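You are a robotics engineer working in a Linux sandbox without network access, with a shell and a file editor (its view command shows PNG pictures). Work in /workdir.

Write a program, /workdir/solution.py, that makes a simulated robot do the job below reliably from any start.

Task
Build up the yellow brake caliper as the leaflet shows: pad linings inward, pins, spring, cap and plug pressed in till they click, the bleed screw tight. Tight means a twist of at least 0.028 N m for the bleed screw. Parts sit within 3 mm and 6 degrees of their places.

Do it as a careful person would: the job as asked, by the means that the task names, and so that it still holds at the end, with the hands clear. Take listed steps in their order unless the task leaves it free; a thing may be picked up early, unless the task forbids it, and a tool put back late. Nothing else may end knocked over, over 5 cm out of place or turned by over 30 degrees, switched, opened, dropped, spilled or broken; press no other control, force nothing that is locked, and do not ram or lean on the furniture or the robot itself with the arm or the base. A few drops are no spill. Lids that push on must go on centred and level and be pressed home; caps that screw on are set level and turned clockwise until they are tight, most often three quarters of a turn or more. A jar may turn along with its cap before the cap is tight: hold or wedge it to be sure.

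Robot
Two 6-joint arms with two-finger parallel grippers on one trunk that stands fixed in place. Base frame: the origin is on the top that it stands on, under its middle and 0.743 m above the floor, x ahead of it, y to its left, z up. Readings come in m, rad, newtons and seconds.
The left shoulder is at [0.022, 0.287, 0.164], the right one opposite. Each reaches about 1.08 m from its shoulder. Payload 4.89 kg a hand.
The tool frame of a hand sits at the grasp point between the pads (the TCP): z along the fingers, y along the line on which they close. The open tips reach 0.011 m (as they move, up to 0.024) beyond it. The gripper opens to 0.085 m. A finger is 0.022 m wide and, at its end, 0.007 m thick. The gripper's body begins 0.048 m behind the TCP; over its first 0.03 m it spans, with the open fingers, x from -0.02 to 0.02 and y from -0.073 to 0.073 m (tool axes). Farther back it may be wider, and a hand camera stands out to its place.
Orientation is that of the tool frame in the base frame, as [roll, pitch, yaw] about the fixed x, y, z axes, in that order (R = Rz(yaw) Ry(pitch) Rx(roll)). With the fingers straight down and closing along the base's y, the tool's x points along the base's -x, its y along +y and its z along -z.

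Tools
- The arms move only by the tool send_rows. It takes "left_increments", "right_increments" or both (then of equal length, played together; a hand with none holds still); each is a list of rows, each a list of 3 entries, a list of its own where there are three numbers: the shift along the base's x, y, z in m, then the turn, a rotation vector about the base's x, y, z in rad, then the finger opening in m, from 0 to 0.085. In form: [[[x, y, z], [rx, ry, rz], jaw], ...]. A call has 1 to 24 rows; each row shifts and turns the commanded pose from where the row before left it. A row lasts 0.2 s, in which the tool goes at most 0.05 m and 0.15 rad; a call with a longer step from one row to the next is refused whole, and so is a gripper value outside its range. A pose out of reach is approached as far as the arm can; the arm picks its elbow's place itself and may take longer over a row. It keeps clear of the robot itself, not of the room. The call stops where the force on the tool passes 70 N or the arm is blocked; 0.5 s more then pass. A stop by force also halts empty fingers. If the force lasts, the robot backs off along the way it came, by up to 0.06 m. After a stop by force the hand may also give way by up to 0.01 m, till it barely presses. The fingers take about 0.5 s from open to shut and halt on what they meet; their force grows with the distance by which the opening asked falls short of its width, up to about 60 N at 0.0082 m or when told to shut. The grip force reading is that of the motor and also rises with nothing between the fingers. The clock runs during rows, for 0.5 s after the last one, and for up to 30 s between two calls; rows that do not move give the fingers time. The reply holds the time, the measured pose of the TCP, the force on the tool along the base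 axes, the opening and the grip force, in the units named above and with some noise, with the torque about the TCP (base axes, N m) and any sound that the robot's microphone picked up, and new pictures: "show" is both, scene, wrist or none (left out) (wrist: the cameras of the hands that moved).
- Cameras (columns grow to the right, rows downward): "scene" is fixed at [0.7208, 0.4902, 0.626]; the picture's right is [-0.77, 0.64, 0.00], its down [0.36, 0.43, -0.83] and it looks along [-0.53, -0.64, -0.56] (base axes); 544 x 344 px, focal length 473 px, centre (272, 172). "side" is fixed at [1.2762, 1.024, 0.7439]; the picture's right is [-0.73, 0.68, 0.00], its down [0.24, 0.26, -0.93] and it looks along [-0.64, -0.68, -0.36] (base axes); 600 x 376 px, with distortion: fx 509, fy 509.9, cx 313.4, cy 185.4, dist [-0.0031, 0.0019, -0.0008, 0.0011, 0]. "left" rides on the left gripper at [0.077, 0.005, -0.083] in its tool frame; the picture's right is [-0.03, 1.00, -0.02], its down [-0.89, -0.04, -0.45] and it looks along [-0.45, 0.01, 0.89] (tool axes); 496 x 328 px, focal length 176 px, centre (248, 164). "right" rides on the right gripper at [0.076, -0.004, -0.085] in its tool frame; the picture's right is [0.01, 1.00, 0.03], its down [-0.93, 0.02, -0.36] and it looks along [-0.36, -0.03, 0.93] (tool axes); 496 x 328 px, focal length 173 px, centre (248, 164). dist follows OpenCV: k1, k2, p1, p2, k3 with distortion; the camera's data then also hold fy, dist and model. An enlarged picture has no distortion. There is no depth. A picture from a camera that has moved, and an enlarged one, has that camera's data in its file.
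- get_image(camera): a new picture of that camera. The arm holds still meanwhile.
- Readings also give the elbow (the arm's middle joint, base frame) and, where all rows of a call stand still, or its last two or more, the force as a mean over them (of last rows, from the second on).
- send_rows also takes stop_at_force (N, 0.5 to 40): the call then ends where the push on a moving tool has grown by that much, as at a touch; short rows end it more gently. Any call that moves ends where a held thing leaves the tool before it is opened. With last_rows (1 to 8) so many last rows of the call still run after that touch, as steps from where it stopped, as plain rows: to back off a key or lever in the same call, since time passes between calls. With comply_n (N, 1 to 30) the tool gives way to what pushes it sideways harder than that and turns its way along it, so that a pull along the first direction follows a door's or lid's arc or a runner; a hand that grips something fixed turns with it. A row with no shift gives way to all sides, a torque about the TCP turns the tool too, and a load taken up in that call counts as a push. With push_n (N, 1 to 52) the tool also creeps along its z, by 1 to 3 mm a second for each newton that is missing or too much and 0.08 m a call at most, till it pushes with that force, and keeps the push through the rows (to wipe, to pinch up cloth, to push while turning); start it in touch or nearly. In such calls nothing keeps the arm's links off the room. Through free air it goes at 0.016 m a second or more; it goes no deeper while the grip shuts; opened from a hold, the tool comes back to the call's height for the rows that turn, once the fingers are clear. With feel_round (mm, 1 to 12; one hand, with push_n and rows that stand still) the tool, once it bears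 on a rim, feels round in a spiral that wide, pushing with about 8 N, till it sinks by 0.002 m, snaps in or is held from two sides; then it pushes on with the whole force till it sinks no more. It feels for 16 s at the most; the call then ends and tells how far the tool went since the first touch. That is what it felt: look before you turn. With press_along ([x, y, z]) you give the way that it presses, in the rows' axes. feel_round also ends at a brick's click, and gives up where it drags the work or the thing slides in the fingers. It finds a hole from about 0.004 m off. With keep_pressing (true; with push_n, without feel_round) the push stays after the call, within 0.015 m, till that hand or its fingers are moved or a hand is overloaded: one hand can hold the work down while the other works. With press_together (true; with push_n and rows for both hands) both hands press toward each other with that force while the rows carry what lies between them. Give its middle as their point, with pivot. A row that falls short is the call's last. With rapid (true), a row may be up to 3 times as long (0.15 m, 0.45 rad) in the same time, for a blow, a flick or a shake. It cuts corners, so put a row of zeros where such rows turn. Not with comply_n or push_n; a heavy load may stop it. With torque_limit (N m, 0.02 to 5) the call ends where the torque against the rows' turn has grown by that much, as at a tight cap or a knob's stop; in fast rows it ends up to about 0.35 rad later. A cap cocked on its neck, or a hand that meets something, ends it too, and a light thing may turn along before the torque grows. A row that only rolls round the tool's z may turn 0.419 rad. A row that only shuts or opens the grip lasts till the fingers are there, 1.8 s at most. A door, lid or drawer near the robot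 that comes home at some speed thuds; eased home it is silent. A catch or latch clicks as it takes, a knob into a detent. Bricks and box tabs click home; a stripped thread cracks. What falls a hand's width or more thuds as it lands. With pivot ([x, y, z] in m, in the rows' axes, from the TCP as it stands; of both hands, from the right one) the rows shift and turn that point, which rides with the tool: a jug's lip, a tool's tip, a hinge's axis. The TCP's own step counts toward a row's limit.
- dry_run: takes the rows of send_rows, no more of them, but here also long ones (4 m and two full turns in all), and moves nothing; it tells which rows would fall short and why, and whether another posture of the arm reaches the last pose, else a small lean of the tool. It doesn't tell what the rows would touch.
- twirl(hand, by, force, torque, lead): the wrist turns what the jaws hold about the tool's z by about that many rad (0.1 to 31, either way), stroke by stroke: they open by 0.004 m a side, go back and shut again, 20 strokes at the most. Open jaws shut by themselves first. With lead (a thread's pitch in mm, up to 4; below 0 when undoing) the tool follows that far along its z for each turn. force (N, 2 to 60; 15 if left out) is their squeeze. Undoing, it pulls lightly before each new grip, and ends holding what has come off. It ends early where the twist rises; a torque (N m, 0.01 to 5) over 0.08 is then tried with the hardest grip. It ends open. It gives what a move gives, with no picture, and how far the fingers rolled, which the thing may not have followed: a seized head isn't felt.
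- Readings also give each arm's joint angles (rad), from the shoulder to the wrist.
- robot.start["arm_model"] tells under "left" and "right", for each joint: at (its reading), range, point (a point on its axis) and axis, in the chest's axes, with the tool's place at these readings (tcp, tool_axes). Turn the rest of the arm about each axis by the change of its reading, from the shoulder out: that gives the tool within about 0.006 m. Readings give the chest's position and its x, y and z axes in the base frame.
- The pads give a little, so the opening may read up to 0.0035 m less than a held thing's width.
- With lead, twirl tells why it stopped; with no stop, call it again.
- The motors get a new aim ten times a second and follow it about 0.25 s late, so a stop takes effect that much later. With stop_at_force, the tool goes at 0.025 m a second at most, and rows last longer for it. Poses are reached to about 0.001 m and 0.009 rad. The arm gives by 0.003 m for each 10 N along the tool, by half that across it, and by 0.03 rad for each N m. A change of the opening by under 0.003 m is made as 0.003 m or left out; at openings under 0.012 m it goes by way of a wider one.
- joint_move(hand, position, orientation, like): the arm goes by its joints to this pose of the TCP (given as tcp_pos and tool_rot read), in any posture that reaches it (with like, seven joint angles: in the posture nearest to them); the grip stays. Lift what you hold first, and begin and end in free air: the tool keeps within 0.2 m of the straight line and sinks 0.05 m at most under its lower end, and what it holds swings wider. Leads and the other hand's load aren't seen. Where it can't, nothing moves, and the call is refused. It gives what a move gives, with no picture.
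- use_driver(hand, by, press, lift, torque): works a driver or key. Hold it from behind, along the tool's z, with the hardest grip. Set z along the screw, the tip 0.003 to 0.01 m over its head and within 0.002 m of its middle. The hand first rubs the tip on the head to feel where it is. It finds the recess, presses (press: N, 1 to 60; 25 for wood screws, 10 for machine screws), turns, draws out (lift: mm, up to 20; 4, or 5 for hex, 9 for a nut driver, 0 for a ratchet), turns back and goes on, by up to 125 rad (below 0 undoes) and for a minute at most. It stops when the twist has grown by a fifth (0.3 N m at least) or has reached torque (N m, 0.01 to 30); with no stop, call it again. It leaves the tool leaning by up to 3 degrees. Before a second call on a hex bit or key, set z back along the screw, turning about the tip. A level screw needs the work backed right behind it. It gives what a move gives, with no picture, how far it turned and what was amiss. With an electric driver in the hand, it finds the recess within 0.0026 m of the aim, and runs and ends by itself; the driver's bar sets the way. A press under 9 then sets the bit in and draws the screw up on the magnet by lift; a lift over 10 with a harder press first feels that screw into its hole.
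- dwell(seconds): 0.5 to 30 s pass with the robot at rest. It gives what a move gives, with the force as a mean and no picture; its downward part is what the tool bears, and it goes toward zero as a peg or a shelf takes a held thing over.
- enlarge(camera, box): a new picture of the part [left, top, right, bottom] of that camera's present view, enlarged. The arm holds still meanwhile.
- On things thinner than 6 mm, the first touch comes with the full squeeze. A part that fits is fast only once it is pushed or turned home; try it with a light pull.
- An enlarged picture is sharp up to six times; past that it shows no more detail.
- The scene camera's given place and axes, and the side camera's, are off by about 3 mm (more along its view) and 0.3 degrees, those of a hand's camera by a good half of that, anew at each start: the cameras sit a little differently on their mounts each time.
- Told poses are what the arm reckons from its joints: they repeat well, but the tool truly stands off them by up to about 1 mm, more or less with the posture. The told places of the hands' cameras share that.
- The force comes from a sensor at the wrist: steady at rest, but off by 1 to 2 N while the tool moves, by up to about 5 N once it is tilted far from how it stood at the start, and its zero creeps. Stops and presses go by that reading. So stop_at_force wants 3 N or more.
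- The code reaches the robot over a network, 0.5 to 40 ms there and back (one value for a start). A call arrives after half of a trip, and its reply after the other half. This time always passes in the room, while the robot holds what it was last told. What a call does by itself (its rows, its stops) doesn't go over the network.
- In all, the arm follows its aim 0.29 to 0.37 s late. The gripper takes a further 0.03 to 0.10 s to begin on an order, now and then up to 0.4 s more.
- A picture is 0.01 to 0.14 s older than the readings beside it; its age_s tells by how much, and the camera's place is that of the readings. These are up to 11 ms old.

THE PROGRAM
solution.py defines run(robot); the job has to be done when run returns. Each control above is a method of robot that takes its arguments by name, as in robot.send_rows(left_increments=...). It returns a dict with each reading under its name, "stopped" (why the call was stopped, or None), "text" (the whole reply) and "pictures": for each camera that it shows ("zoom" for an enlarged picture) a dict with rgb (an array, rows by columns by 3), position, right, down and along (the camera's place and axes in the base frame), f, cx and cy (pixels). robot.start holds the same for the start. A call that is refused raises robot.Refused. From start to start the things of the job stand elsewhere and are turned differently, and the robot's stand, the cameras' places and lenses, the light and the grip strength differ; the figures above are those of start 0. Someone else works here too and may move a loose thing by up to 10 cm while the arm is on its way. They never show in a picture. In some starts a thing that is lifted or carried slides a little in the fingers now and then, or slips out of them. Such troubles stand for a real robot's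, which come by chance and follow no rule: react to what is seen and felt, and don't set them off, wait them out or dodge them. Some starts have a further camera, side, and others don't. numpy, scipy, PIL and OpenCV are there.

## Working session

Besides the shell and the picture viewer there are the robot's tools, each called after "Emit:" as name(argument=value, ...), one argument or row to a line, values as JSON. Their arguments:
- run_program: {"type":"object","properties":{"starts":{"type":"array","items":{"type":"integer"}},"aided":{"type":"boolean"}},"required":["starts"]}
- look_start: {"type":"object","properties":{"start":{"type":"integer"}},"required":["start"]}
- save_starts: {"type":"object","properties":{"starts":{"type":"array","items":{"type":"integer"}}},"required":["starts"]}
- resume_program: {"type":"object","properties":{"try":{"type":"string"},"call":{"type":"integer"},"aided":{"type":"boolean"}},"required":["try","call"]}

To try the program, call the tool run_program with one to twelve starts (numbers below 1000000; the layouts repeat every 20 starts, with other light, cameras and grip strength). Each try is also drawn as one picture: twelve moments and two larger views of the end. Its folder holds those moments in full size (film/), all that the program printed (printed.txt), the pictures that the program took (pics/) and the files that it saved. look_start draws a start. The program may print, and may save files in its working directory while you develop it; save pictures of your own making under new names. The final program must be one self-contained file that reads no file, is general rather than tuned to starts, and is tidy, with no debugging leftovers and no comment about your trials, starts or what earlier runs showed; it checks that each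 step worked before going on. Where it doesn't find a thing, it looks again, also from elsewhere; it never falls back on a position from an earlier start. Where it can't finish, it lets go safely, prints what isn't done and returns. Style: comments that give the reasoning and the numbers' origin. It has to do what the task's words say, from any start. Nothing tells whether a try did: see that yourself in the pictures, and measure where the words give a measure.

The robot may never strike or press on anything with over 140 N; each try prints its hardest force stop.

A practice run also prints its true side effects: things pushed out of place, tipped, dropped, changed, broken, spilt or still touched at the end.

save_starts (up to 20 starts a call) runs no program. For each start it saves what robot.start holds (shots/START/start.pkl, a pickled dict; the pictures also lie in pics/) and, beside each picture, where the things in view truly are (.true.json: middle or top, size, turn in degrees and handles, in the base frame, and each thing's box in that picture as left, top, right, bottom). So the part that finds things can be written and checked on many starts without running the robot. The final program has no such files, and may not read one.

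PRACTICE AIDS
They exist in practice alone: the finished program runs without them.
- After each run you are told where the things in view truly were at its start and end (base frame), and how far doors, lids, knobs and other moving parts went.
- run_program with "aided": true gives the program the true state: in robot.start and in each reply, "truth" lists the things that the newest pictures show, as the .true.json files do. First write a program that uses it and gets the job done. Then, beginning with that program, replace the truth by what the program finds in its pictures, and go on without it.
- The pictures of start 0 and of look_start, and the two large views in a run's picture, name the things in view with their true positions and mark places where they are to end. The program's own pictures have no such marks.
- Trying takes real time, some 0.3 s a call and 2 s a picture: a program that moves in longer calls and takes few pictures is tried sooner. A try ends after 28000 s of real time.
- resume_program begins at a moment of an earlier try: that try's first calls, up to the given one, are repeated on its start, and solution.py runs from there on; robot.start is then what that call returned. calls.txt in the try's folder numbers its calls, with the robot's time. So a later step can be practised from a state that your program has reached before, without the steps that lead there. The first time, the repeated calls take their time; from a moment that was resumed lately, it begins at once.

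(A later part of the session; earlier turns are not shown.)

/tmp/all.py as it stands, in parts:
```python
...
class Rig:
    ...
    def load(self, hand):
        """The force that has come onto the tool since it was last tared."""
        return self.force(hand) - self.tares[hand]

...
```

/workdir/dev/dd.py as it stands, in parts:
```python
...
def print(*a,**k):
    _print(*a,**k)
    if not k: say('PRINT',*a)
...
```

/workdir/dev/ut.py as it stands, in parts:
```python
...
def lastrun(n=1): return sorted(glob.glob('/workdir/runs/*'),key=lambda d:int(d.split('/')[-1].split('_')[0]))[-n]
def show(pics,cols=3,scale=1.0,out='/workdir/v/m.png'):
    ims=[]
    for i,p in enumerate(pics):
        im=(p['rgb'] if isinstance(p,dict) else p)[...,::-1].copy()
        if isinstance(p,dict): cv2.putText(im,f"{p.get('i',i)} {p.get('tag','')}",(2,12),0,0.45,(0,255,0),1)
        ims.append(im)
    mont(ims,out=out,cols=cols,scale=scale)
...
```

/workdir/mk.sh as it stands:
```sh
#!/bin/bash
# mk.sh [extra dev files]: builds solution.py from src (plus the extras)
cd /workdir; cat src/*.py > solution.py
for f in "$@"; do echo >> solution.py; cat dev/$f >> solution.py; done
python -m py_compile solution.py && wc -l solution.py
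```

```bash
cd /workdir && ./mk.sh && grep -hE "DEAD|SLOW" /tmp/gaps_064*.txt | sort -k2,3 | cut -c10-
```

```text
2388 solution.py
348 back_pad 2 SLOW 90s bench [0.561, -0.281, -0.0] 155 [3, 134, 211, 22]
348 back_pad 2 SLOW 90s bench [0.607, -0.196, -0.0] -42 [5, 165, 113, 120]
356 back_pad 2 DEAD 73s bench [0.377, -0.269, -0.006] 24 [0, 63, 239, 20]
362 back_pad 2 DEAD 21s bench [0.506, -0.271, -0.004] -151 [2, 196, 158, 25]
358 bleed_screw 0 DEAD 6s block [0.497, 0.105, 0.011] 52 [146, 71, 1, 422]
360 bleed_screw 0 DEAD 5s bench [0.129, 0.06, -0.002] 66 [4, 156, 12, 241]
366 bleed_screw 0 DEAD 5s block [0.228, -0.224, 0.013] 144 [50, 95, 1, 278]
373 bleed_screw 0 DEAD 7s block [0.109, -0.161, 0.012] -92 [111, 177, 0, 343]
364 dust_cap 0 DEAD 20s bench [0.135, 0.131, -0.004] 21 [67, 226, 4, 330]
365 dust_cap 0 DEAD 23s bench [0.56, 0.047, -0.005] -89 [70, 156, 1, 397]
365 dust_cap 1 DEAD 12s block [0.489, 0.066, 0.014] 153 [82, 100, 2, 401]
366 dust_cap 1 DEAD 7s bench [0.144, -0.273, -0.006] -7 [104, 157, 4, 331]
373 dust_cap 1 DEAD 13s bench [0.126, -0.057, -0.006] -64 [3, 134, 43, 236]
348 dust_cap 2 DEAD 7s block [0.567, 0.058, 0.019] -40 [104, 150, 1, 308]
358 dust_cap 2 DEAD 6s bench [0.529, -0.041, -0.007] -32 [5, 120, 112, 277]
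359 dust_cap 2 DEAD 7s bench [0.096, -0.073, -0.002] -89 [2, 202, 13, 299]
360 dust_cap 2 DEAD 6s bench [0.176, 0.057, -0.002] 141 [1, 201, 7, 238]
360 dust_cap 2 DEAD 6s block [0.176, 0.086, 0.016] -150 [31, 209, 1, 268]
362 dust_cap 2 DEAD 6s bench [0.452, 0.019, -0.004] 8 [66, 166, 21, 241]
363 dust_cap 2 DEAD 6s bench [0.059, -0.191, -0.002] 96 [124, 211, 4, 264]
364 dust_cap 2 DEAD 6s bench [0.102, 0.102, -0.004] 55 [40, 191, 28, 297]
364 dust_cap 2 DEAD 6s bench [0.145, 0.114, -0.004] 112 [49, 230, 21, 314]
365 dust_cap 2 DEAD 6s bench [0.531, 0.013, -0.005] 10 [35, 139, 35, 358]
365 dust_cap 2 DEAD 6s block [0.523, 0.135, 0.014] 96 [154, 115, 1, 475]
366 dust_cap 2 DEAD 6s bench [0.216, -0.193, -0.006] 91 [27, 98, 5, 255]
373 dust_cap 2 DEAD 6s bench [0.016, -0.127, -0.006] -148 [85, 249, 36, 332]
373 dust_cap 2 DEAD 6s bench [0.111, -0.099, -0.006] -135 [49, 159, 2, 283]
348 first_pin 0 DEAD 14s bench [0.225, -0.183, -0.0] -157 [139, 2, 215, 240]
348 first_pin 0 DEAD 25s bench [0.32, -0.098, -0.0] -82 [87, 2, 99, 215]
362 first_pin 0 DEAD 44s bench [0.575, -0.116, -0.004] -78 [23, 274, 62, 195]
348 front_pad 2 SLOW 90s bench [0.386, -0.332, -0.0] 79 [41, 37, 306, 9]
348 front_pad 2 SLOW 90s bench [0.561, -0.321, -0.0] -131 [11, 138, 245, 1]
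356 front_pad 2 DEAD 81s bench [0.371, -0.263, -0.006] -159 [3, 63, 241, 26]
363 front_pad 2 DEAD 19s bench [0.028, 0.158, -0.002] 129 [1, 275, 243, 4]
348 inlet_plug 0 DEAD 50s block [0.471, 0.1, 0.019] -152 [130, 65, 1, 276]
348 inlet_plug 0 DEAD 5s bench [0.515, -0.016, -0.0] -121 [26, 102, 7, 221]
359 inlet_plug 0 DEAD 4s block [0.111, -0.178, 0.016] 28 [100, 166, 1, 396]
360 inlet_plug 0 DEAD 4s block [0.164, 0.101, 0.016] 175 [42, 200, 2, 278]
360 inlet_plug 0 DEAD 5s block [0.161, 0.159, 0.016] 113 [105, 194, 2, 342]
364 inlet_plug 0 DEAD 4s bench [0.142, 0.114, -0.004] 152 [44, 227, 15, 308]
366 inlet_plug 0 DEAD 5s block [0.224, -0.291, 0.013] 168 [115, 99, 2, 343]
348 inlet_plug 1 DEAD 4s bench [0.435, -0.033, -0.0] 101 [5, 42, 44, 199]
348 inlet_plug 1 DEAD 9s block [0.528, 0.183, 0.019] 112 [217, 108, 1, 371]
358 inlet_plug 1 DEAD 4s block [0.489, 0.097, 0.011] -127 [139, 72, 1, 419]
359 inlet_plug 1 DEAD 4s bench [0.177, -0.104, -0.002] 168 [22, 128, 34, 315]
360 inlet_plug 1 DEAD 3s block [0.152, 0.195, 0.016] -172 [144, 187, 1, 381]
362 inlet_plug 1 DEAD 3s bench [0.501, -0.026, -0.004] 65 [18, 211, 5, 201]
364 inlet_plug 1 DEAD 3s block [0.021, 0.304, 0.015] 63 [245, 190, 1, 483]
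373 inlet_plug 1 DEAD 3s bench [0.14, -0.098, -0.006] 138 [44, 132, 19, 274]
358 spring 1 DEAD 13s bench [0.349, -0.276, -0.007] -128 [46, 16, 353, 79]
359 spring 1 DEAD 16s bench [0.265, 0.022, -0.002] -14 [6, 60, 170, 181]
360 spring 1 DEAD 13s bench [0.144, -0.204, -0.002] 64 [19, 170, 235, 2]
362 spring 1 DEAD 12s bench [0.357, -0.212, -0.004] 71 [13, 81, 198, 91]
348 spring 2 DEAD 15s bench [0.399, -0.176, -0.0] 70 [4, 18, 146, 116]
348 spring 2 DEAD 40s bench [0.376, -0.307, -0.0] 138 [37, 17, 291, 28]
362 spring 2 DEAD 32s bench [0.369, -0.195, -0.004] 130 [11, 77, 203, 77]
```

Emit:
run_program(
  starts=[424,425,426,427,428,429,430,431,432,433,434,435],
)

```text
start 424: the program ran to its end; ended at 589 s after 469 calls; force stops 0; side effects: none; picture: runs/071_start424/film.png
truly, at the start (base frame, m): caliper pad middle [0.182, -0.267, 0.045], turned -98.0 degrees; caliper pad middle [0.116, -0.258, 0.045], turned -98.0 degrees; pad pin middle [0.095, 0.166, 0.028], turned 97.0 degrees; pad pin middle [0.089, 0.213, 0.028], turned 97.0 degrees; pad spring middle [0.03, -0.254, 0.009], turned 91.0 degrees; bleed screw middle [0.035, 0.254, 0.02], turned -29.0 degrees; dust cap middle [0.128, 0.26, 0.022], turned 99.0 degrees; inlet plug middle [0.029, 0.301, 0.017], turned -125.0 degrees; pad rack middle [0.149, -0.263, 0.01], turned 82.0 degrees
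truly, at the end (base frame, m): caliper pad middle [0.117, -0.044, 0.064], turned 93.0 degrees; caliper pad middle [0.154, -0.041, 0.064], turned -87.0 degrees; pad pin middle [0.142, -0.064, 0.091], turned 93.0 degrees; pad pin middle [0.14, -0.019, 0.091], turned 93.0 degrees; pad spring middle [0.135, -0.042, 0.101], turned 93.0 degrees; bleed screw middle [0.089, 0.009, 0.102], turned -148.0 degrees; dust cap middle [0.089, 0.009, 0.114], turned 85.0 degrees; inlet plug middle [0.095, -0.097, 0.099], turned -159.0 degrees

start 425: the program ran to its end; ended at 598 s after 459 calls; force stops 0; side effects: none; picture: runs/071_start425/film.png
truly, at the start (base frame, m): caliper pad middle [0.513, -0.416, 0.045], turned 80.0 degrees; caliper pad middle [0.446, -0.405, 0.045], turned 80.0 degrees; pad pin middle [0.531, 0.084, 0.027], turned 91.0 degrees; pad pin middle [0.529, 0.132, 0.027], turned 91.0 degrees; pad spring middle [0.346, -0.381, 0.009], turned 85.0 degrees; bleed screw middle [0.478, 0.18, 0.019], turned 103.0 degrees; dust cap middle [0.562, 0.166, 0.022], turned -71.0 degrees; inlet plug middle [0.477, 0.228, 0.017], turned -113.0 degrees; leaflet middle [0.284, 0.026, 0.12], turned 77.0 degrees; pad rack middle [0.479, -0.41, 0.01], turned 80.0 degrees; small parts block middle [0.523, 0.156, 0.012], turned 91.0 degrees
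truly, at the end (base frame, m): caliper pad middle [0.469, -0.128, 0.065], turned 87.0 degrees; caliper pad middle [0.507, -0.131, 0.065], turned -94.0 degrees; pad pin middle [0.493, -0.153, 0.093], turned 87.0 degrees; pad pin middle [0.495, -0.106, 0.093], turned 86.0 degrees; pad spring middle [0.488, -0.129, 0.102], turned 87.0 degrees; bleed screw middle [0.447, -0.072, 0.104], turned -171.0 degrees; dust cap middle [0.447, -0.072, 0.116], turned -109.0 degrees; inlet plug middle [0.44, -0.181, 0.101], turned -147.0 degrees

start 426: the program ran to its end; ended at 1268 s after 1020 calls; force stops 0; side effects: none; picture: runs/071_start426/film.png
truly, at the start (base frame, m): caliper pad middle [0.054, 0.135, 0.044], turned 90.0 degrees; caliper pad middle [0.123, 0.135, 0.044], turned 90.0 degrees; pad pin middle [0.221, -0.234, 0.025], turned -83.0 degrees; pad pin middle [0.227, -0.283, 0.025], turned -83.0 degrees; pad spring middle [0.194, 0.23, 0.006], turned -93.0 degrees; bleed screw middle [0.284, -0.326, 0.017], turned -40.0 degrees; dust cap middle [0.198, -0.328, 0.02], turned -157.0 degrees; inlet plug middle [0.29, -0.376, 0.015], turned -92.0 degrees; leaflet middle [0.44, -0.158, 0.129], turned -90.0 degrees
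truly, at the end (base frame, m): caliper pad middle [0.154, -0.053, 0.064], turned -91.0 degrees; caliper pad middle [0.116, -0.052, 0.063], turned 90.0 degrees; pad pin middle [0.129, -0.028, 0.092], turned -91.0 degrees; pad pin middle [0.11, -0.076, 0.089], turned 86.0 degrees; pad spring middle [0.194, 0.23, 0.006], turned -93.0 degrees; bleed screw middle [0.284, -0.328, 0.017], turned -39.0 degrees; dust cap middle [0.199, -0.329, 0.02], turned -158.0 degrees; inlet plug middle [0.29, -0.377, 0.015], turned -92.0 degrees
second pin: it does not show where it was let go
second pin: it was not found
second pin: it was not found
second pin: it was not found
Stopped: the second pin could not be put in. Not fitted: second pin, spring, bleed screw, inlet plug, dust cap

start 427: the program ran to its end; ended at 559 s after 416 calls; force stops 0; side effects: none; picture: runs/071_start427/film.png
truly, at the start (base frame, m): caliper pad middle [0.51, -0.217, 0.042], turned 116.0 degrees; caliper pad middle [0.449, -0.247, 0.042], turned 116.0 degrees; pad pin middle [0.307, 0.134, 0.024], turned 126.0 degrees; pad pin middle [0.279, 0.173, 0.024], turned 126.0 degrees; pad spring middle [0.312, -0.215, 0.005], turned 114.0 degrees; bleed screw middle [0.21, 0.183, 0.016], turned -77.0 degrees; dust cap middle [0.265, 0.249, 0.019], turned -33.0 degrees; inlet plug middle [0.181, 0.222, 0.013], turned -127.0 degrees; leaflet middle [0.173, -0.267, 0.121], turned 125.0 degrees; pad rack middle [0.48, -0.232, 0.006], turned 116.0 degrees; small parts block middle [0.259, 0.189, 0.008], turned 126.0 degrees
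truly, at the end (base frame, m): caliper pad middle [0.357, -0.017, 0.061], turned -50.0 degrees; caliper pad middle [0.328, -0.042, 0.061], turned 130.0 degrees; pad pin middle [0.363, -0.042, 0.089], turned 130.0 degrees; pad pin middle [0.333, -0.006, 0.089], turned 131.0 degrees; pad spring middle [0.343, -0.029, 0.099], turned 130.0 degrees; bleed screw middle [0.273, -0.016, 0.1], turned -94.0 degrees; dust cap middle [0.273, -0.016, 0.112], turned -38.0 degrees; inlet plug middle [0.344, -0.099, 0.097], turned -152.0 degrees

start 428: the program ran to its end; ended at 527 s after 396 calls; force stops 0; side effects: none; picture: runs/071_start428/film.png
truly, at the start (base frame, m): caliper pad middle [0.505, -0.363, 0.05], turned 139.0 degrees; caliper pad middle [0.46, -0.415, 0.05], turned 139.0 degrees; pad pin middle [0.516, 0.032, 0.032], turned 74.0 degrees; pad pin middle [0.529, 0.08, 0.032], turned 74.0 degrees; pad spring middle [0.301, -0.373, 0.013], turned 84.0 degrees; bleed screw middle [0.494, 0.141, 0.024], turned 89.0 degrees; dust cap middle [0.578, 0.101, 0.026], turned -30.0 degrees; inlet plug middle [0.507, 0.189, 0.021], turned 172.0 degrees; leaflet middle [0.279, -0.018, 0.141], turned 84.0 degrees; pad rack middle [0.483, -0.389, 0.014], turned 139.0 degrees; small parts block middle [0.53, 0.105, 0.016], turned 74.0 degrees
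truly, at the end (base frame, m): caliper pad middle [0.511, -0.156, 0.07], turned -94.0 degrees; caliper pad middle [0.474, -0.153, 0.07], turned 85.0 degrees; pad pin middle [0.496, -0.178, 0.098], turned 85.0 degrees; pad pin middle [0.501, -0.131, 0.098], turned 86.0 degrees; pad spring middle [0.492, -0.154, 0.108], turned 85.0 degrees; bleed screw middle [0.451, -0.095, 0.109], turned 165.0 degrees; dust cap middle [0.451, -0.095, 0.122], turned -50.0 degrees; inlet plug middle [0.442, -0.206, 0.106], turned 124.0 degrees

start 429: the program ran to its end; ended at 595 s after 445 calls; force stops 0; side effects: none; picture: runs/071_start429/film.png
truly, at the start (base frame, m): caliper pad middle [0.43, -0.36, 0.05], turned -109.0 degrees; caliper pad middle [0.374, -0.32, 0.05], turned -110.0 degrees; pad pin middle [0.418, 0.061, 0.032], turned 73.0 degrees; pad pin middle [0.432, 0.107, 0.032], turned 73.0 degrees; pad spring middle [0.269, -0.348, 0.013], turned 77.0 degrees; bleed screw middle [0.399, 0.168, 0.024], turned -125.0 degrees; dust cap middle [0.466, 0.173, 0.026], turned -142.0 degrees; inlet plug middle [0.414, 0.215, 0.021], turned -49.0 degrees; pad rack middle [0.399, -0.35, 0.014], turned 71.0 degrees; small parts block middle [0.434, 0.132, 0.016], turned 73.0 degrees; leaflet middle [0.189, -0.033, 0.133], turned 92.0 degrees
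truly, at the end (base frame, m): caliper pad middle [0.466, -0.159, 0.069], turned -93.0 degrees; caliper pad middle [0.429, -0.158, 0.069], turned 88.0 degrees; pad pin middle [0.454, -0.136, 0.097], turned 87.0 degrees; pad pin middle [0.453, -0.182, 0.097], turned 87.0 degrees; pad spring middle [0.448, -0.159, 0.106], turned -92.0 degrees; bleed screw middle [0.405, -0.103, 0.108], turned 26.0 degrees; dust cap middle [0.405, -0.103, 0.12], turned -158.0 degrees; inlet plug middle [0.401, -0.211, 0.105], turned -93.0 degrees
spring: it is no longer where it was seen

start 430: the program ran to its end; ended at 647 s after 518 calls; force stops 0; side effects: none; picture: runs/071_start430/film.png
truly, at the start (base frame, m): caliper pad middle [0.147, -0.28, 0.041], turned 44.0 degrees; caliper pad middle [0.101, -0.232, 0.041], turned 44.0 degrees; pad pin middle [0.219, 0.097, 0.024], turned 101.0 degrees; pad pin middle [0.21, 0.143, 0.024], turned 101.0 degrees; pad spring middle [0.006, -0.292, 0.006], turned 113.0 degrees; bleed screw middle [0.154, 0.179, 0.016], turned 146.0 degrees; dust cap middle [0.21, 0.207, 0.019], turned -165.0 degrees; inlet plug middle [0.145, 0.225, 0.014], turned 65.0 degrees; small parts block middle [0.2, 0.164, 0.009], turned 101.0 degrees
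truly, at the end (base frame, m): caliper pad middle [0.157, -0.05, 0.06], turned -90.0 degrees; caliper pad middle [0.12, -0.049, 0.06], turned 90.0 degrees; pad pin middle [0.144, -0.027, 0.087], turned 90.0 degrees; pad pin middle [0.144, -0.072, 0.087], turned 90.0 degrees; pad spring middle [0.138, -0.049, 0.096], turned 90.0 degrees; bleed screw middle [0.095, 0.003, 0.097], turned -33.0 degrees; dust cap middle [0.095, 0.003, 0.109], turned 179.0 degrees; inlet plug middle [0.095, -0.101, 0.095], turned 53.0 degrees

start 431: the program ran to its end; ended at 509 s after 415 calls; force stops 0; side effects: none; picture: runs/071_start431/film.png
truly, at the start (base frame, m): caliper pad middle [0.529, -0.451, 0.046], turned 70.0 degrees; caliper pad middle [0.466, -0.428, 0.046], turned 70.0 degrees; pad pin middle [0.588, 0.034, 0.028], turned 95.0 degrees; pad pin middle [0.584, 0.082, 0.028], turned 95.0 degrees; pad spring middle [0.237, -0.337, 0.01], turned 58.0 degrees; bleed screw middle [0.532, 0.125, 0.021], turned -14.0 degrees; dust cap middle [0.584, 0.119, 0.023], turned 30.0 degrees; inlet plug middle [0.528, 0.172, 0.018], turned 32.0 degrees; leaflet middle [0.293, -0.021, 0.131], turned 82.0 degrees; small parts block middle [0.577, 0.105, 0.013], turned 95.0 degrees; pad rack middle [0.497, -0.439, 0.011], turned 70.0 degrees
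truly, at the end (base frame, m): caliper pad middle [0.469, -0.155, 0.065], turned 83.0 degrees; caliper pad middle [0.505, -0.16, 0.065], turned -96.0 degrees; pad pin middle [0.49, -0.181, 0.092], turned 83.0 degrees; pad pin middle [0.495, -0.135, 0.092], turned 84.0 degrees; pad spring middle [0.486, -0.157, 0.102], turned 84.0 degrees; bleed screw middle [0.449, -0.1, 0.103], turned 20.0 degrees; dust cap middle [0.449, -0.1, 0.115], turned 7.0 degrees; inlet plug middle [0.437, -0.205, 0.1], turned -10.0 degrees

start 432: the program ran to its end; ended at 487 s after 382 calls; force stops 0; side effects: none; picture: runs/071_start432/film.png
truly, at the start (base frame, m): caliper pad middle [0.526, -0.31, 0.046], turned 82.0 degrees; caliper pad middle [0.459, -0.301, 0.046], turned 82.0 degrees; pad pin middle [0.496, 0.098, 0.029], turned 117.0 degrees; pad pin middle [0.474, 0.14, 0.029], turned 117.0 degrees; pad spring middle [0.332, -0.318, 0.01], turned 81.0 degrees; bleed screw middle [0.409, 0.16, 0.021], turned 135.0 degrees; dust cap middle [0.47, 0.167, 0.023], turned -22.0 degrees; inlet plug middle [0.386, 0.203, 0.018], turned 63.0 degrees; pad rack middle [0.493, -0.306, 0.011], turned 82.0 degrees; small parts block middle [0.458, 0.159, 0.013], turned 117.0 degrees
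truly, at the end (base frame, m): caliper pad middle [0.493, -0.087, 0.065], turned -84.0 degrees; caliper pad middle [0.454, -0.091, 0.065], turned 96.0 degrees; pad pin middle [0.482, -0.111, 0.093], turned 97.0 degrees; pad pin middle [0.477, -0.065, 0.093], turned 96.0 degrees; pad spring middle [0.473, -0.089, 0.103], turned 96.0 degrees; bleed screw middle [0.424, -0.04, 0.104], turned -133.0 degrees; dust cap middle [0.424, -0.04, 0.116], turned -32.0 degrees; inlet plug middle [0.435, -0.147, 0.101], turned 41.0 degrees

start 433: the program ran to its end; ended at 583 s after 455 calls; force stops 0; side effects: none; picture: runs/071_start433/film.png
truly, at the start (base frame, m): caliper pad middle [0.17, 0.236, 0.042], turned 77.0 degrees; caliper pad middle [0.235, 0.222, 0.042], turned 77.0 degrees; pad pin middle [0.127, -0.155, 0.024], turned -126.0 degrees; pad pin middle [0.1, -0.194, 0.024], turned -126.0 degrees; pad spring middle [0.337, 0.197, 0.006], turned -103.0 degrees; bleed screw middle [0.111, -0.261, 0.016], turned -93.0 degrees; dust cap middle [0.041, -0.194, 0.019], turned 105.0 degrees; inlet plug middle [0.083, -0.3, 0.014], turned 51.0 degrees; brake cleaner can middle [0.629, 0.516, 0.093], turned -87.0 degrees; leaflet middle [0.404, -0.134, 0.117], turned -74.0 degrees
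truly, at the end (base frame, m): caliper pad middle [0.157, 0.053, 0.061], turned -95.0 degrees; caliper pad middle [0.122, 0.057, 0.061], turned 85.0 degrees; pad pin middle [0.135, 0.078, 0.088], turned -94.0 degrees; pad pin middle [0.132, 0.032, 0.088], turned -95.0 degrees; pad spring middle [0.14, 0.055, 0.098], turned -95.0 degrees; bleed screw middle [0.179, -0.002, 0.099], turned -62.0 degrees; dust cap middle [0.179, -0.002, 0.111], turned 103.0 degrees; inlet plug middle [0.188, 0.104, 0.096], turned 80.0 degrees
inlet plug: the left hand cannot get down to it this way

start 434: the program ran to its end; ended at 510 s after 400 calls; force stops 0; side effects: none; picture: runs/071_start434/film.png
truly, at the start (base frame, m): caliper pad middle [0.523, -0.248, 0.049], turned 66.0 degrees; caliper pad middle [0.462, -0.221, 0.049], turned 66.0 degrees; pad pin middle [0.419, 0.177, 0.031], turned 60.0 degrees; pad pin middle [0.443, 0.218, 0.031], turned 60.0 degrees; pad spring middle [0.378, -0.22, 0.013], turned 101.0 degrees; bleed screw middle [0.424, 0.284, 0.023], turned -19.0 degrees; dust cap middle [0.494, 0.238, 0.026], turned 46.0 degrees; inlet plug middle [0.448, 0.325, 0.021], turned 86.0 degrees; pad rack middle [0.493, -0.235, 0.014], turned 66.0 degrees; small parts block middle [0.45, 0.242, 0.016], turned 60.0 degrees
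truly, at the end (base frame, m): caliper pad middle [0.451, -0.027, 0.068], turned 92.0 degrees; caliper pad middle [0.488, -0.025, 0.068], turned -88.0 degrees; pad pin middle [0.475, -0.002, 0.095], turned 93.0 degrees; pad pin middle [0.476, -0.048, 0.095], turned 92.0 degrees; pad spring middle [0.469, -0.026, 0.105], turned 92.0 degrees; bleed screw middle [0.423, 0.026, 0.106], turned 167.0 degrees; dust cap middle [0.423, 0.026, 0.118], turned 33.0 degrees; inlet plug middle [0.427, -0.081, 0.103], turned 58.0 degrees

start 435: the program ran to its end; ended at 598 s after 437 calls; force stops 0; side effects: none; picture: runs/071_start435/film.png
truly, at the start (base frame, m): caliper pad middle [0.393, -0.305, 0.05], turned 78.0 degrees; caliper pad middle [0.327, -0.29, 0.05], turned 78.0 degrees; pad pin middle [0.404, 0.104, 0.032], turned 60.0 degrees; pad pin middle [0.428, 0.146, 0.032], turned 60.0 degrees; pad spring middle [0.227, -0.276, 0.013], turned 74.0 degrees; bleed screw middle [0.41, 0.213, 0.024], turned 74.0 degrees; dust cap middle [0.462, 0.183, 0.027], turned -84.0 degrees; inlet plug middle [0.434, 0.255, 0.021], turned -110.0 degrees; small parts block middle [0.436, 0.17, 0.016], turned 60.0 degrees; pad rack middle [0.36, -0.298, 0.014], turned 78.0 degrees; leaflet middle [0.208, 0.006, 0.127], turned 89.0 degrees
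truly, at the end (base frame, m): caliper pad middle [0.429, -0.114, 0.069], turned -91.0 degrees; caliper pad middle [0.391, -0.114, 0.069], turned 88.0 degrees; pad pin middle [0.417, -0.138, 0.097], turned 89.0 degrees; pad pin middle [0.417, -0.091, 0.097], turned 89.0 degrees; pad spring middle [0.41, -0.114, 0.107], turned 89.0 degrees; bleed screw middle [0.366, -0.059, 0.108], turned -117.0 degrees; dust cap middle [0.366, -0.059, 0.12], turned -102.0 degrees; inlet plug middle [0.365, -0.168, 0.105], turned -169.0 degrees
```

View /workdir/runs/071_start426/film.png

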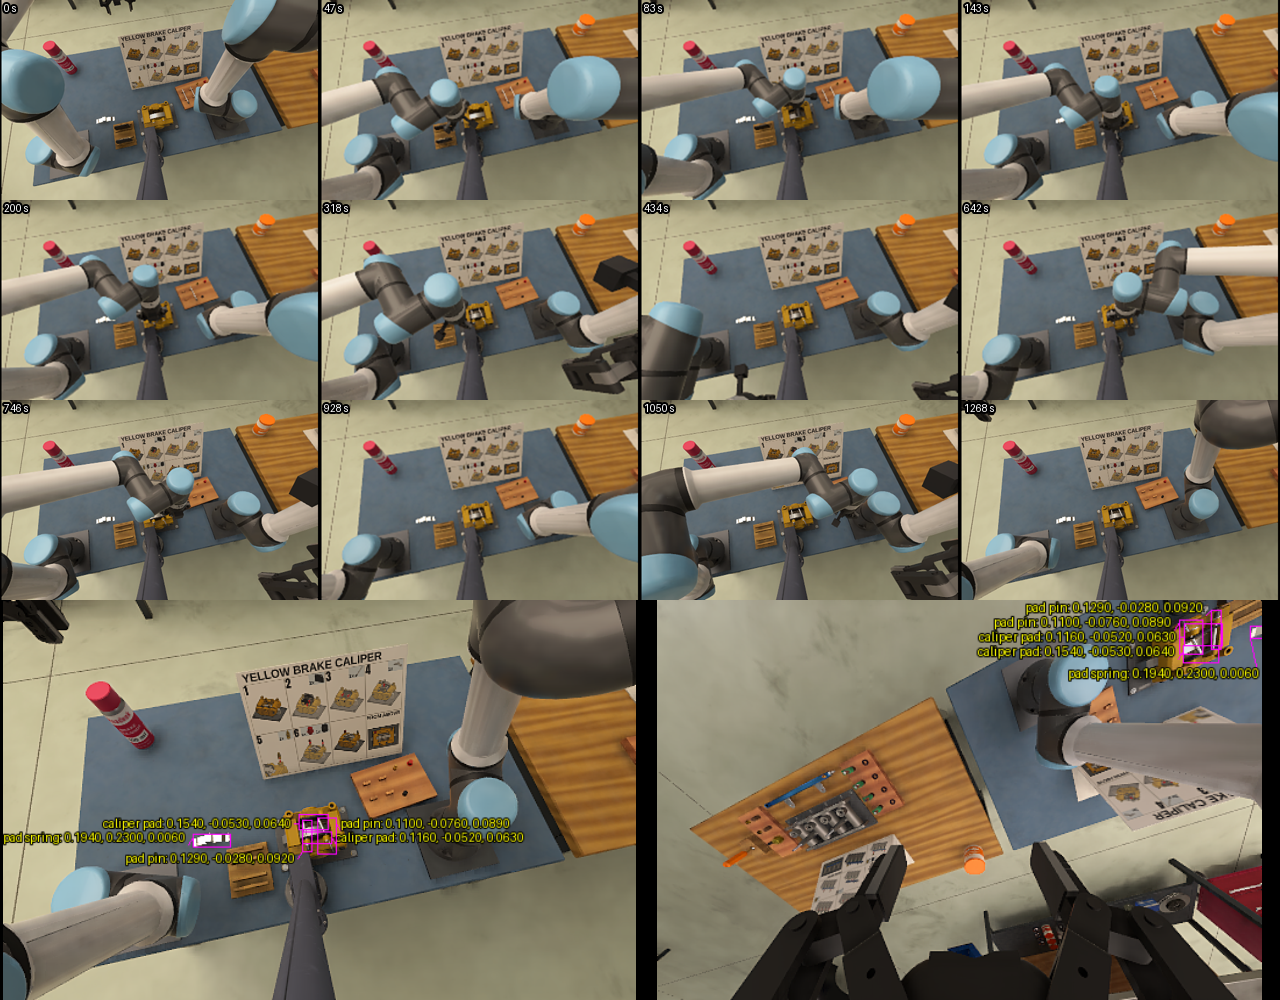

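```bash
cd /workdir; cp solution.py dev/final071.txt; rm -rf src_bak11; cp -r src src_bak14; df -h /workdir | tail -1; sed -n 165,300p runs/071_start426/calls.txt | awk '{printf "%s:%s:%s ", $1,$2,substr($4,1,3)}'; echo; ls runs/071_start426/pics | grep png | sed -n 40,130p | tr '\n' ' '
```

```text
/dev/vda        252G   18G   64G  22% /
165:179.5:sen 166:179.5:dry 167:180.6:sen 168:182.2:sen 169:183.0:sen 170:183.8:sen 171:184.7:sen 172:185.5:sen 173:186.3:sen 174:187.3:sen 175:188.1:sen 176:188.9:sen 177:189.9:sen 178:191.5:sen 179:192.3:sen 180:193.1:sen 181:194.1:sen 182:195.5:sen 183:195.6:enl 184:195.7:enl 185:195.7:enl 186:199.7:dry 187:200.9:sen 188:200.9:dry 189:201.9:sen 190:202.7:sen 191:204.3:sen 192:205.3:sen 193:206.2:sen 194:207.2:sen 195:208.4:sen 196:209.2:sen 197:210.2:sen 198:211.6:sen 199:211.6:enl 200:211.8:enl 201:216.1:dry 202:217.1:sen 203:217.2:dry 204:217.3:dry 205:220.5:sen 206:220.5:enl 207:220.7:dry 208:221.7:sen 209:223.2:sen 210:224.1:sen 211:225.1:sen 212:226.7:sen 213:226.8:dry 214:226.8:dry 215:229.9:sen 216:231.1:sen 217:231.1:enl 218:231.3:enl 219:231.3:enl 220:240.1:sen 221:240.9:sen 222:241.7:sen 223:242.5:sen 224:243.3:sen 225:244.1:sen 226:244.9:sen 227:245.9:sen 228:248.0:sen 229:248.8:sen 230:249.6:sen 231:250.6:sen 232:252.0:sen 233:252.0:enl 234:252.1:enl 235:252.1:enl 236:255.2:dry 237:255.4:dry 238:255.5:dry 239:260.9:sen 240:264.3:sen 241:264.4:enl 242:264.4:enl 243:264.4:enl 244:266.3:enl 245:267.8:enl 246:268.2:enl 247:269.1:dry 248:273.5:sen 249:273.6:dry 250:275.4:sen 251:275.4:enl 252:275.8:dry 253:277.8:sen 254:277.8:enl 255:278.8:dry 256:282.0:sen 257:282.0:enl 258:282.1:enl 259:282.9:enl 260:284.5:enl 261:284.9:enl 262:285.8:dry 263:287.4:sen 264:287.4:enl 265:287.9:dry 266:292.1:sen 267:292.1:enl 268:293.0:dry 269:295.4:sen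 270:295.4:enl 271:295.5:enl 272:295.5:enl 273:295.6:enl 274:298.1:enl 275:299.6:enl 276:300.0:enl 277:300.8:dry 278:300.8:dry 279:306.4:sen 280:306.4:enl 281:306.5:enl 282:307.1:enl 283:307.9:enl 284:309.7:enl 285:310.2:enl 286:310.9:enl 287:311.1:enl 288:312.4:dry 289:318.4:sen 290:318.4:enl 291:319.3:enl 292:321.4:enl 293:321.8:enl 294:322.9:dry 295:326.5:sen 296:326.7:dry 297:332.3:sen 298:334.5:sen 299:334.6:enl 300:335.9:sen 
092_zoom.png 096_zoom.png 1000_zoom.png 1001_zoom.png 1002_zoom.png 1005_zoom.png 1008_zoom.png 1043_zoom.png 1044_zoom.png 1045_zoom.png 1046_zoom.png 1049_zoom.png 1052_zoom.png 1057_zoom.png 1058_zoom.png 1059_zoom.png 1060_zoom.png 1065_zoom.png 1066_zoom.png 1067_zoom.png 1068_zoom.png 1069_zoom.png 1070_zoom.png 1073_zoom.png 1074_zoom.png 107_zoom.png 108_zoom.png 119_zoom.png 120_zoom.png 126_zoom.png 127_zoom.png 128_zoom.png 129_zoom.png 130_zoom.png 131_zoom.png 135_zoom.png 151_zoom.png 152_zoom.png 153_zoom.png 163_zoom.png 164_zoom.png 165_zoom.png 185_zoom.png 186_zoom.png 187_zoom.png 209_zoom.png 210_zoom.png 211_zoom.png 227_zoom.png 228_zoom.png 234_zoom.png 246_zoom.png 247_zoom.png 248_zoom.png 263_zoom.png 264_zoom.png 265_zoom.png 272_zoom.png 273_zoom.png 274_zoom.png 275_zoom.png 276_zoom.png 277_zoom.png 283_zoom.png 286_zoom.png 289_zoom.png 290_zoom.png 291_zoom.png 292_zoom.png 294_zoom.png 297_zoom.png 300_zoom.png 303_zoom.png 304_zoom.png 305_zoom.png 306_zoom.png 307_zoom.png 308_zoom.png 310_zoom.png 314_zoom.png 315_zoom.png 316_zoom.png 317_zoom.png 318_zoom.png 319_zoom.png 320_zoom.png 321_zoom.png 325_zoom.png 326_zoom.png 327_zoom.png 328_zoom.png 
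```

```bash
cd /workdir && cat > dev/pics.py <<'EOF'
import cv2,numpy as np,json,sys,glob
d=glob.glob(f'/workdir/runs/{sys.argv[1]}')[0]+'/pics/'
ims=[]
for n in sys.argv[2:]:
    im=cv2.imread(d+f'{int(n):03d}_zoom.png')
    k=min(480/im.shape[1],320/im.shape[0]); im=cv2.resize(im,None,fx=k,fy=k); o=np.zeros((320,480,3),np.uint8); o[:im.shape[0],:im.shape[1]]=im[:320,:480]
    cv2.putText(o,str(n),(4,310),0,0.6,(255,0,255),2); ims.append(o)
while len(ims)%3: ims.append(ims[0]*0)
cv2.imwrite('/workdir/v/m.png',np.vstack([np.hstack(ims[i:i+3]) for i in range(0,len(ims),3)]))
EOF
python dev/pics.py 071_start426 234 246 247 263 264 265 272 273 289
```

```text
(no output)
```

View /workdir/v/m.png

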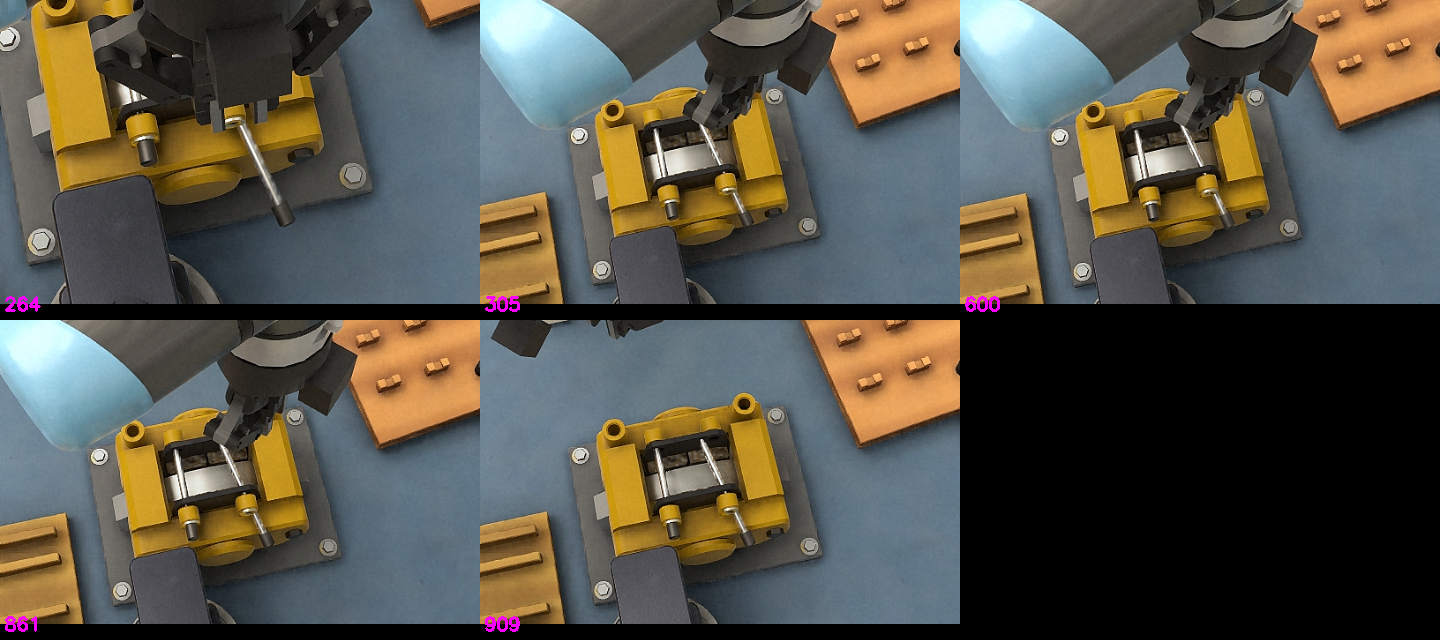

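```bash
cd /workdir && cat runs/071_start426/pics/264_zoom.json | head -c 700; echo; python - <<'EOF'
import json,glob,numpy as np,cv2
d='runs/071_start426/pics/'
out=[]
for f in sorted(glob.glob(d+'*_zoom.json'),key=lambda f:int(f.split('/')[-1].split('_')[0])):
    j=json.load(open(f)); n=int(f.split('/')[-1].split('_')[0])
    if n>=263 and np.allclose(j['position'],json.load(open(d+'264_zoom.json'))['position'],atol=1e-3): out.append(n)
print(out)
open('/tmp/ns','w').write(' '.join(map(str,out[::max(1,len(out)//9)][:9])))
EOF
python dev/pics.py 071_start426 $(cat /tmp/ns); sed -n 1,140p src/f_search.py
```

```text
{"position": [-0.1035, -0.0128, 0.8398], "right": [-0.2214, -0.9752, 0.0], "down": [-0.8987, 0.2041, -0.3882], "along": [0.3785, -0.0859, -0.9216], "f": 1624.4, "cx": 224.1, "cy": -73.1, "age_s": 0.118}
[264, 305, 600, 861, 909]
# ---------------------------------------------------------------------------------------------
# Searching: colour tells roughly where a thing may be, its edges tell whether it is there
# ---------------------------------------------------------------------------------------------

# Ranges of log(blue / red), log(green / red) and log(brightness). They hold for a camera that shows
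# the caliper's grey plate in these proportions, with a margin for the shifts of the things' colours.
PLATE = np.array([1.055, 1.0, 0.945])
YELLOW = ((-9, -1.2), (-0.8, 0), (3.4, 9))
WOOD = ((-1.15, -0.45), (-0.5, -0.13), (3.9, 9))
PAPER = ((-0.4, 0), (-0.25, 0.08), (4.4, 9))
STEEL = ((-0.45, 0.06), (-0.3, 0.07), (4.2, 9))
BENCH = ((0.04, 0.7), (0.02, 0.5), (3.3, 5.15))
BRASS = ((-2.3, -0.45), (-0.6, 0), (3.4, 9))
RED = ((-9, -0.7), (-9, -0.7), (3.3, 9))
BLACK = ((-0.6, 0.13), (-0.35, 0.1), (0, 4.3))
DRAB = ((-0.75, 0.12), (-0.38, 0.1), (0, 4.9))
CELL = 6 * MM
BENCH_GRID = np.stack(np.meshgrid(np.arange(-0.45, 0.9, CELL), np.arange(-0.75, 0.75, CELL), [0.0],
                                  indexing="ij"), -1)[:, :, 0]


def likeness(rgb, colour):
    """How well (0..1) pixel values fit a colour's ranges."""
    red, green, blue = np.moveaxis(np.log(rgb + 4), -1, 0)
    result = 1
    for value, (low, high), soft in zip((blue - red, green - red, np.log(rgb.mean(-1) + 4)), colour,
                                        (0.12, 0.08, 0.3)):
        result = result * (0.5 + np.minimum(value - low, high - value) / soft).clip(0, 1)
    return result


def balance(caliper, shots, others):
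    """Sets the gains of each camera that has enough of the caliper's plate in view."""
    plate = caliper.pose.out(MM * box(range(-95, 96, 10), range(-65, 66, 10), [6.1]))
    colours = collections.defaultdict(list)
    for shot in shots:
        shown = plate[shot.shows(plate, [caliper, *others])]
        colours[shot.camera] += list(sample(shot.smooth(0.7)[0], shot.project(shown)))
    for camera, seen in colours.items():
        if len(seen) > 20:
            grey = np.median(seen, 0) + 4
            camera.gains = (PLATE * grey.mean() / grey).clip(0.8, 1.25)


class ColourMap:
    """What several pictures agree on about the colours at some height over the whole bench."""

    def __init__(self, shots, bench):
        self.shots, self.bench = shots, bench

    def level(self, height):
        """For each picture: what it shows over the grid at this height, and how much that counts."""
        points = BENCH_GRID + (self.bench + height) * Z
        views = []
        for shot in self.shots:
            sparse = points[::3, ::3]
            shown = shot.shows(sparse.reshape(-1, 3)).reshape(sparse.shape[:2])
            # A steep view counts for more: less stands in its way.
            steep = unit(shot.pose.p - sparse)[..., 2].clip(0.2)
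            weight = cv2.resize((shown * steep).astype(np.float32), points.shape[1::-1])
            views.append((shot.camera.gains * sample(shot.smooth(0.7)[0], shot.project(points)), weight))
        return views

    def of(self, colour, height):
        """The share of the views that show this colour. For the bare bench one view is enough,
        since a thing beside it may stand in the way of the others."""
        views = self.level(height)
        if colour == BENCH:
            return np.max([likeness(rgb, colour) * (2 * weight).clip(0, 1) for rgb, weight in views], 0)
        return sum(likeness(rgb, colour) * weight for rgb, weight in views) / (
            0.1 + sum(weight for _, weight in views))

    def specks(self, colour, known):
        """Places where a little of this colour has the bare bench around it, the likeliest first."""
        share, bench, around = self.of(colour, 0.01), self.of(BENCH, 0), (round(0.1 / CELL),) * 2
        scores = cv2.GaussianBlur(share * (1 - bench / 2), (0, 0), 1.5) - cv2.blur(share, around)
        scores *= cv2.blur(bench, around) * ~on_a_foot(BENCH_GRID)
        return (place for place, _ in self.peaks(scores[None], known, 0.06))

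    def clearings(self, near, known):
        """Places with a hand's span of bare bench around them, those near to a point first."""
        scores = cv2.blur(self.of(BENCH, 0), (round(0.16 / CELL),) * 2)
        scores /= 1 + np.linalg.norm(BENCH_GRID - near, axis=2)
        return (place for place, _ in self.peaks(scores[None], known, 0.15))

    def peaks(self, scores, known, apart):
        """The places and layers of a stack of maps that score best where no known thing stands."""
        for thing in known:
            local = thing.pose.into(BENCH_GRID)[..., :2]
            scores[:, np.all(np.abs(local) < thing.shape.corners[:, :2].max(0) + 0.01, 2)] = 0
        while True:
            layer, row, column = np.unravel_index(scores.argmax(), scores.shape)
            yield BENCH_GRID[row, column] + self.bench * Z, layer
            scores[:, np.linalg.norm(BENCH_GRID - BENCH_GRID[row, column], axis=2) < apart] = 0

    def places(self, shape, colour, size, known):
        """Upright poses of a thing, the likeliest first: it has its colour, the bench shows around
        it, and no known thing stands there."""
        body = shape.skin[shape.skin[:, 2] > 0.3 * shape.corners[:, 2].max()]
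        body = size * body[np.linspace(0, len(body) - 1, 60).astype(int)]
        step = max(0.02, round(body[:, 2].max() / 4, 2))
        angles = np.arange(24) * 15 * DEG
        ring = np.column_stack([np.cos(angles), np.sin(angles), 0 * angles])
        ring /= np.abs(ring).max(1, keepdims=True)
        half, share = size * shape.corners.max(0), functools.cache(self.of)

        def mean_over(points, tint, yaw):
            return sum(np.roll(share(tint, step * round(z / step)), (-round(x / CELL), -round(y / CELL)), (0, 1))
                       for x, y, z in points @ turn(yaw * Z).T) / len(points)

        scores = np.array([(0.1 + mean_over(body, colour, yaw)) * (
            mean_over(ring * (1.1 * half + 0.01), BENCH, yaw) - mean_over(ring * 0.75 * half, BENCH, yaw) / 2)
            for yaw in angles])
        return (upright(place, angles[layer], size)
                for place, layer in self.peaks(scores, known, min(0.05, 0.6 * shape.radius)))


def edge_field(shot, blur):
    """Per pixel, the way that the picture's edges run near it, as a vector of twice their angle."""
    image, grain = shot.smooth(0.7)
    down, right = np.gradient(image, axis=(0, 1))
    xx, yy, xy = (np.sum(a * b, 2) for a, b in ((right, right), (down, down), (right, down)))
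    field = np.dstack([xx - yy, 2 * xy]) / (xx + yy + (2 * grain + 2) ** 2)[..., None]
    field = cv2.GaussianBlur(field * shot.heed[..., None], (0, 0), blur) * math.sqrt(1 + blur ** 2 / 2)
    field[[0, -1]] = field[:, [0, -1]] = 0
    return field


@functools.lru_cache(maxsize=8)
def colour_field(shot, colour):
    field = likeness(shot.camera.gains * shot.smooth(0.7)[0], colour).astype(np.float32)
    field[[0, -1]] = field[:, [0, -1]] = 0
    return field


def blobs(shot, colour, breadth):
    """The pixels where a patch of this colour and about this breadth differs from what lies on all
    sides of it, the plainest first. A mere edge bends the picture's values one way only."""
    values = cv2.GaussianBlur(np.log(shot.rgb.astype(np.float32) + 4), (0, 0), breadth / 3)
```

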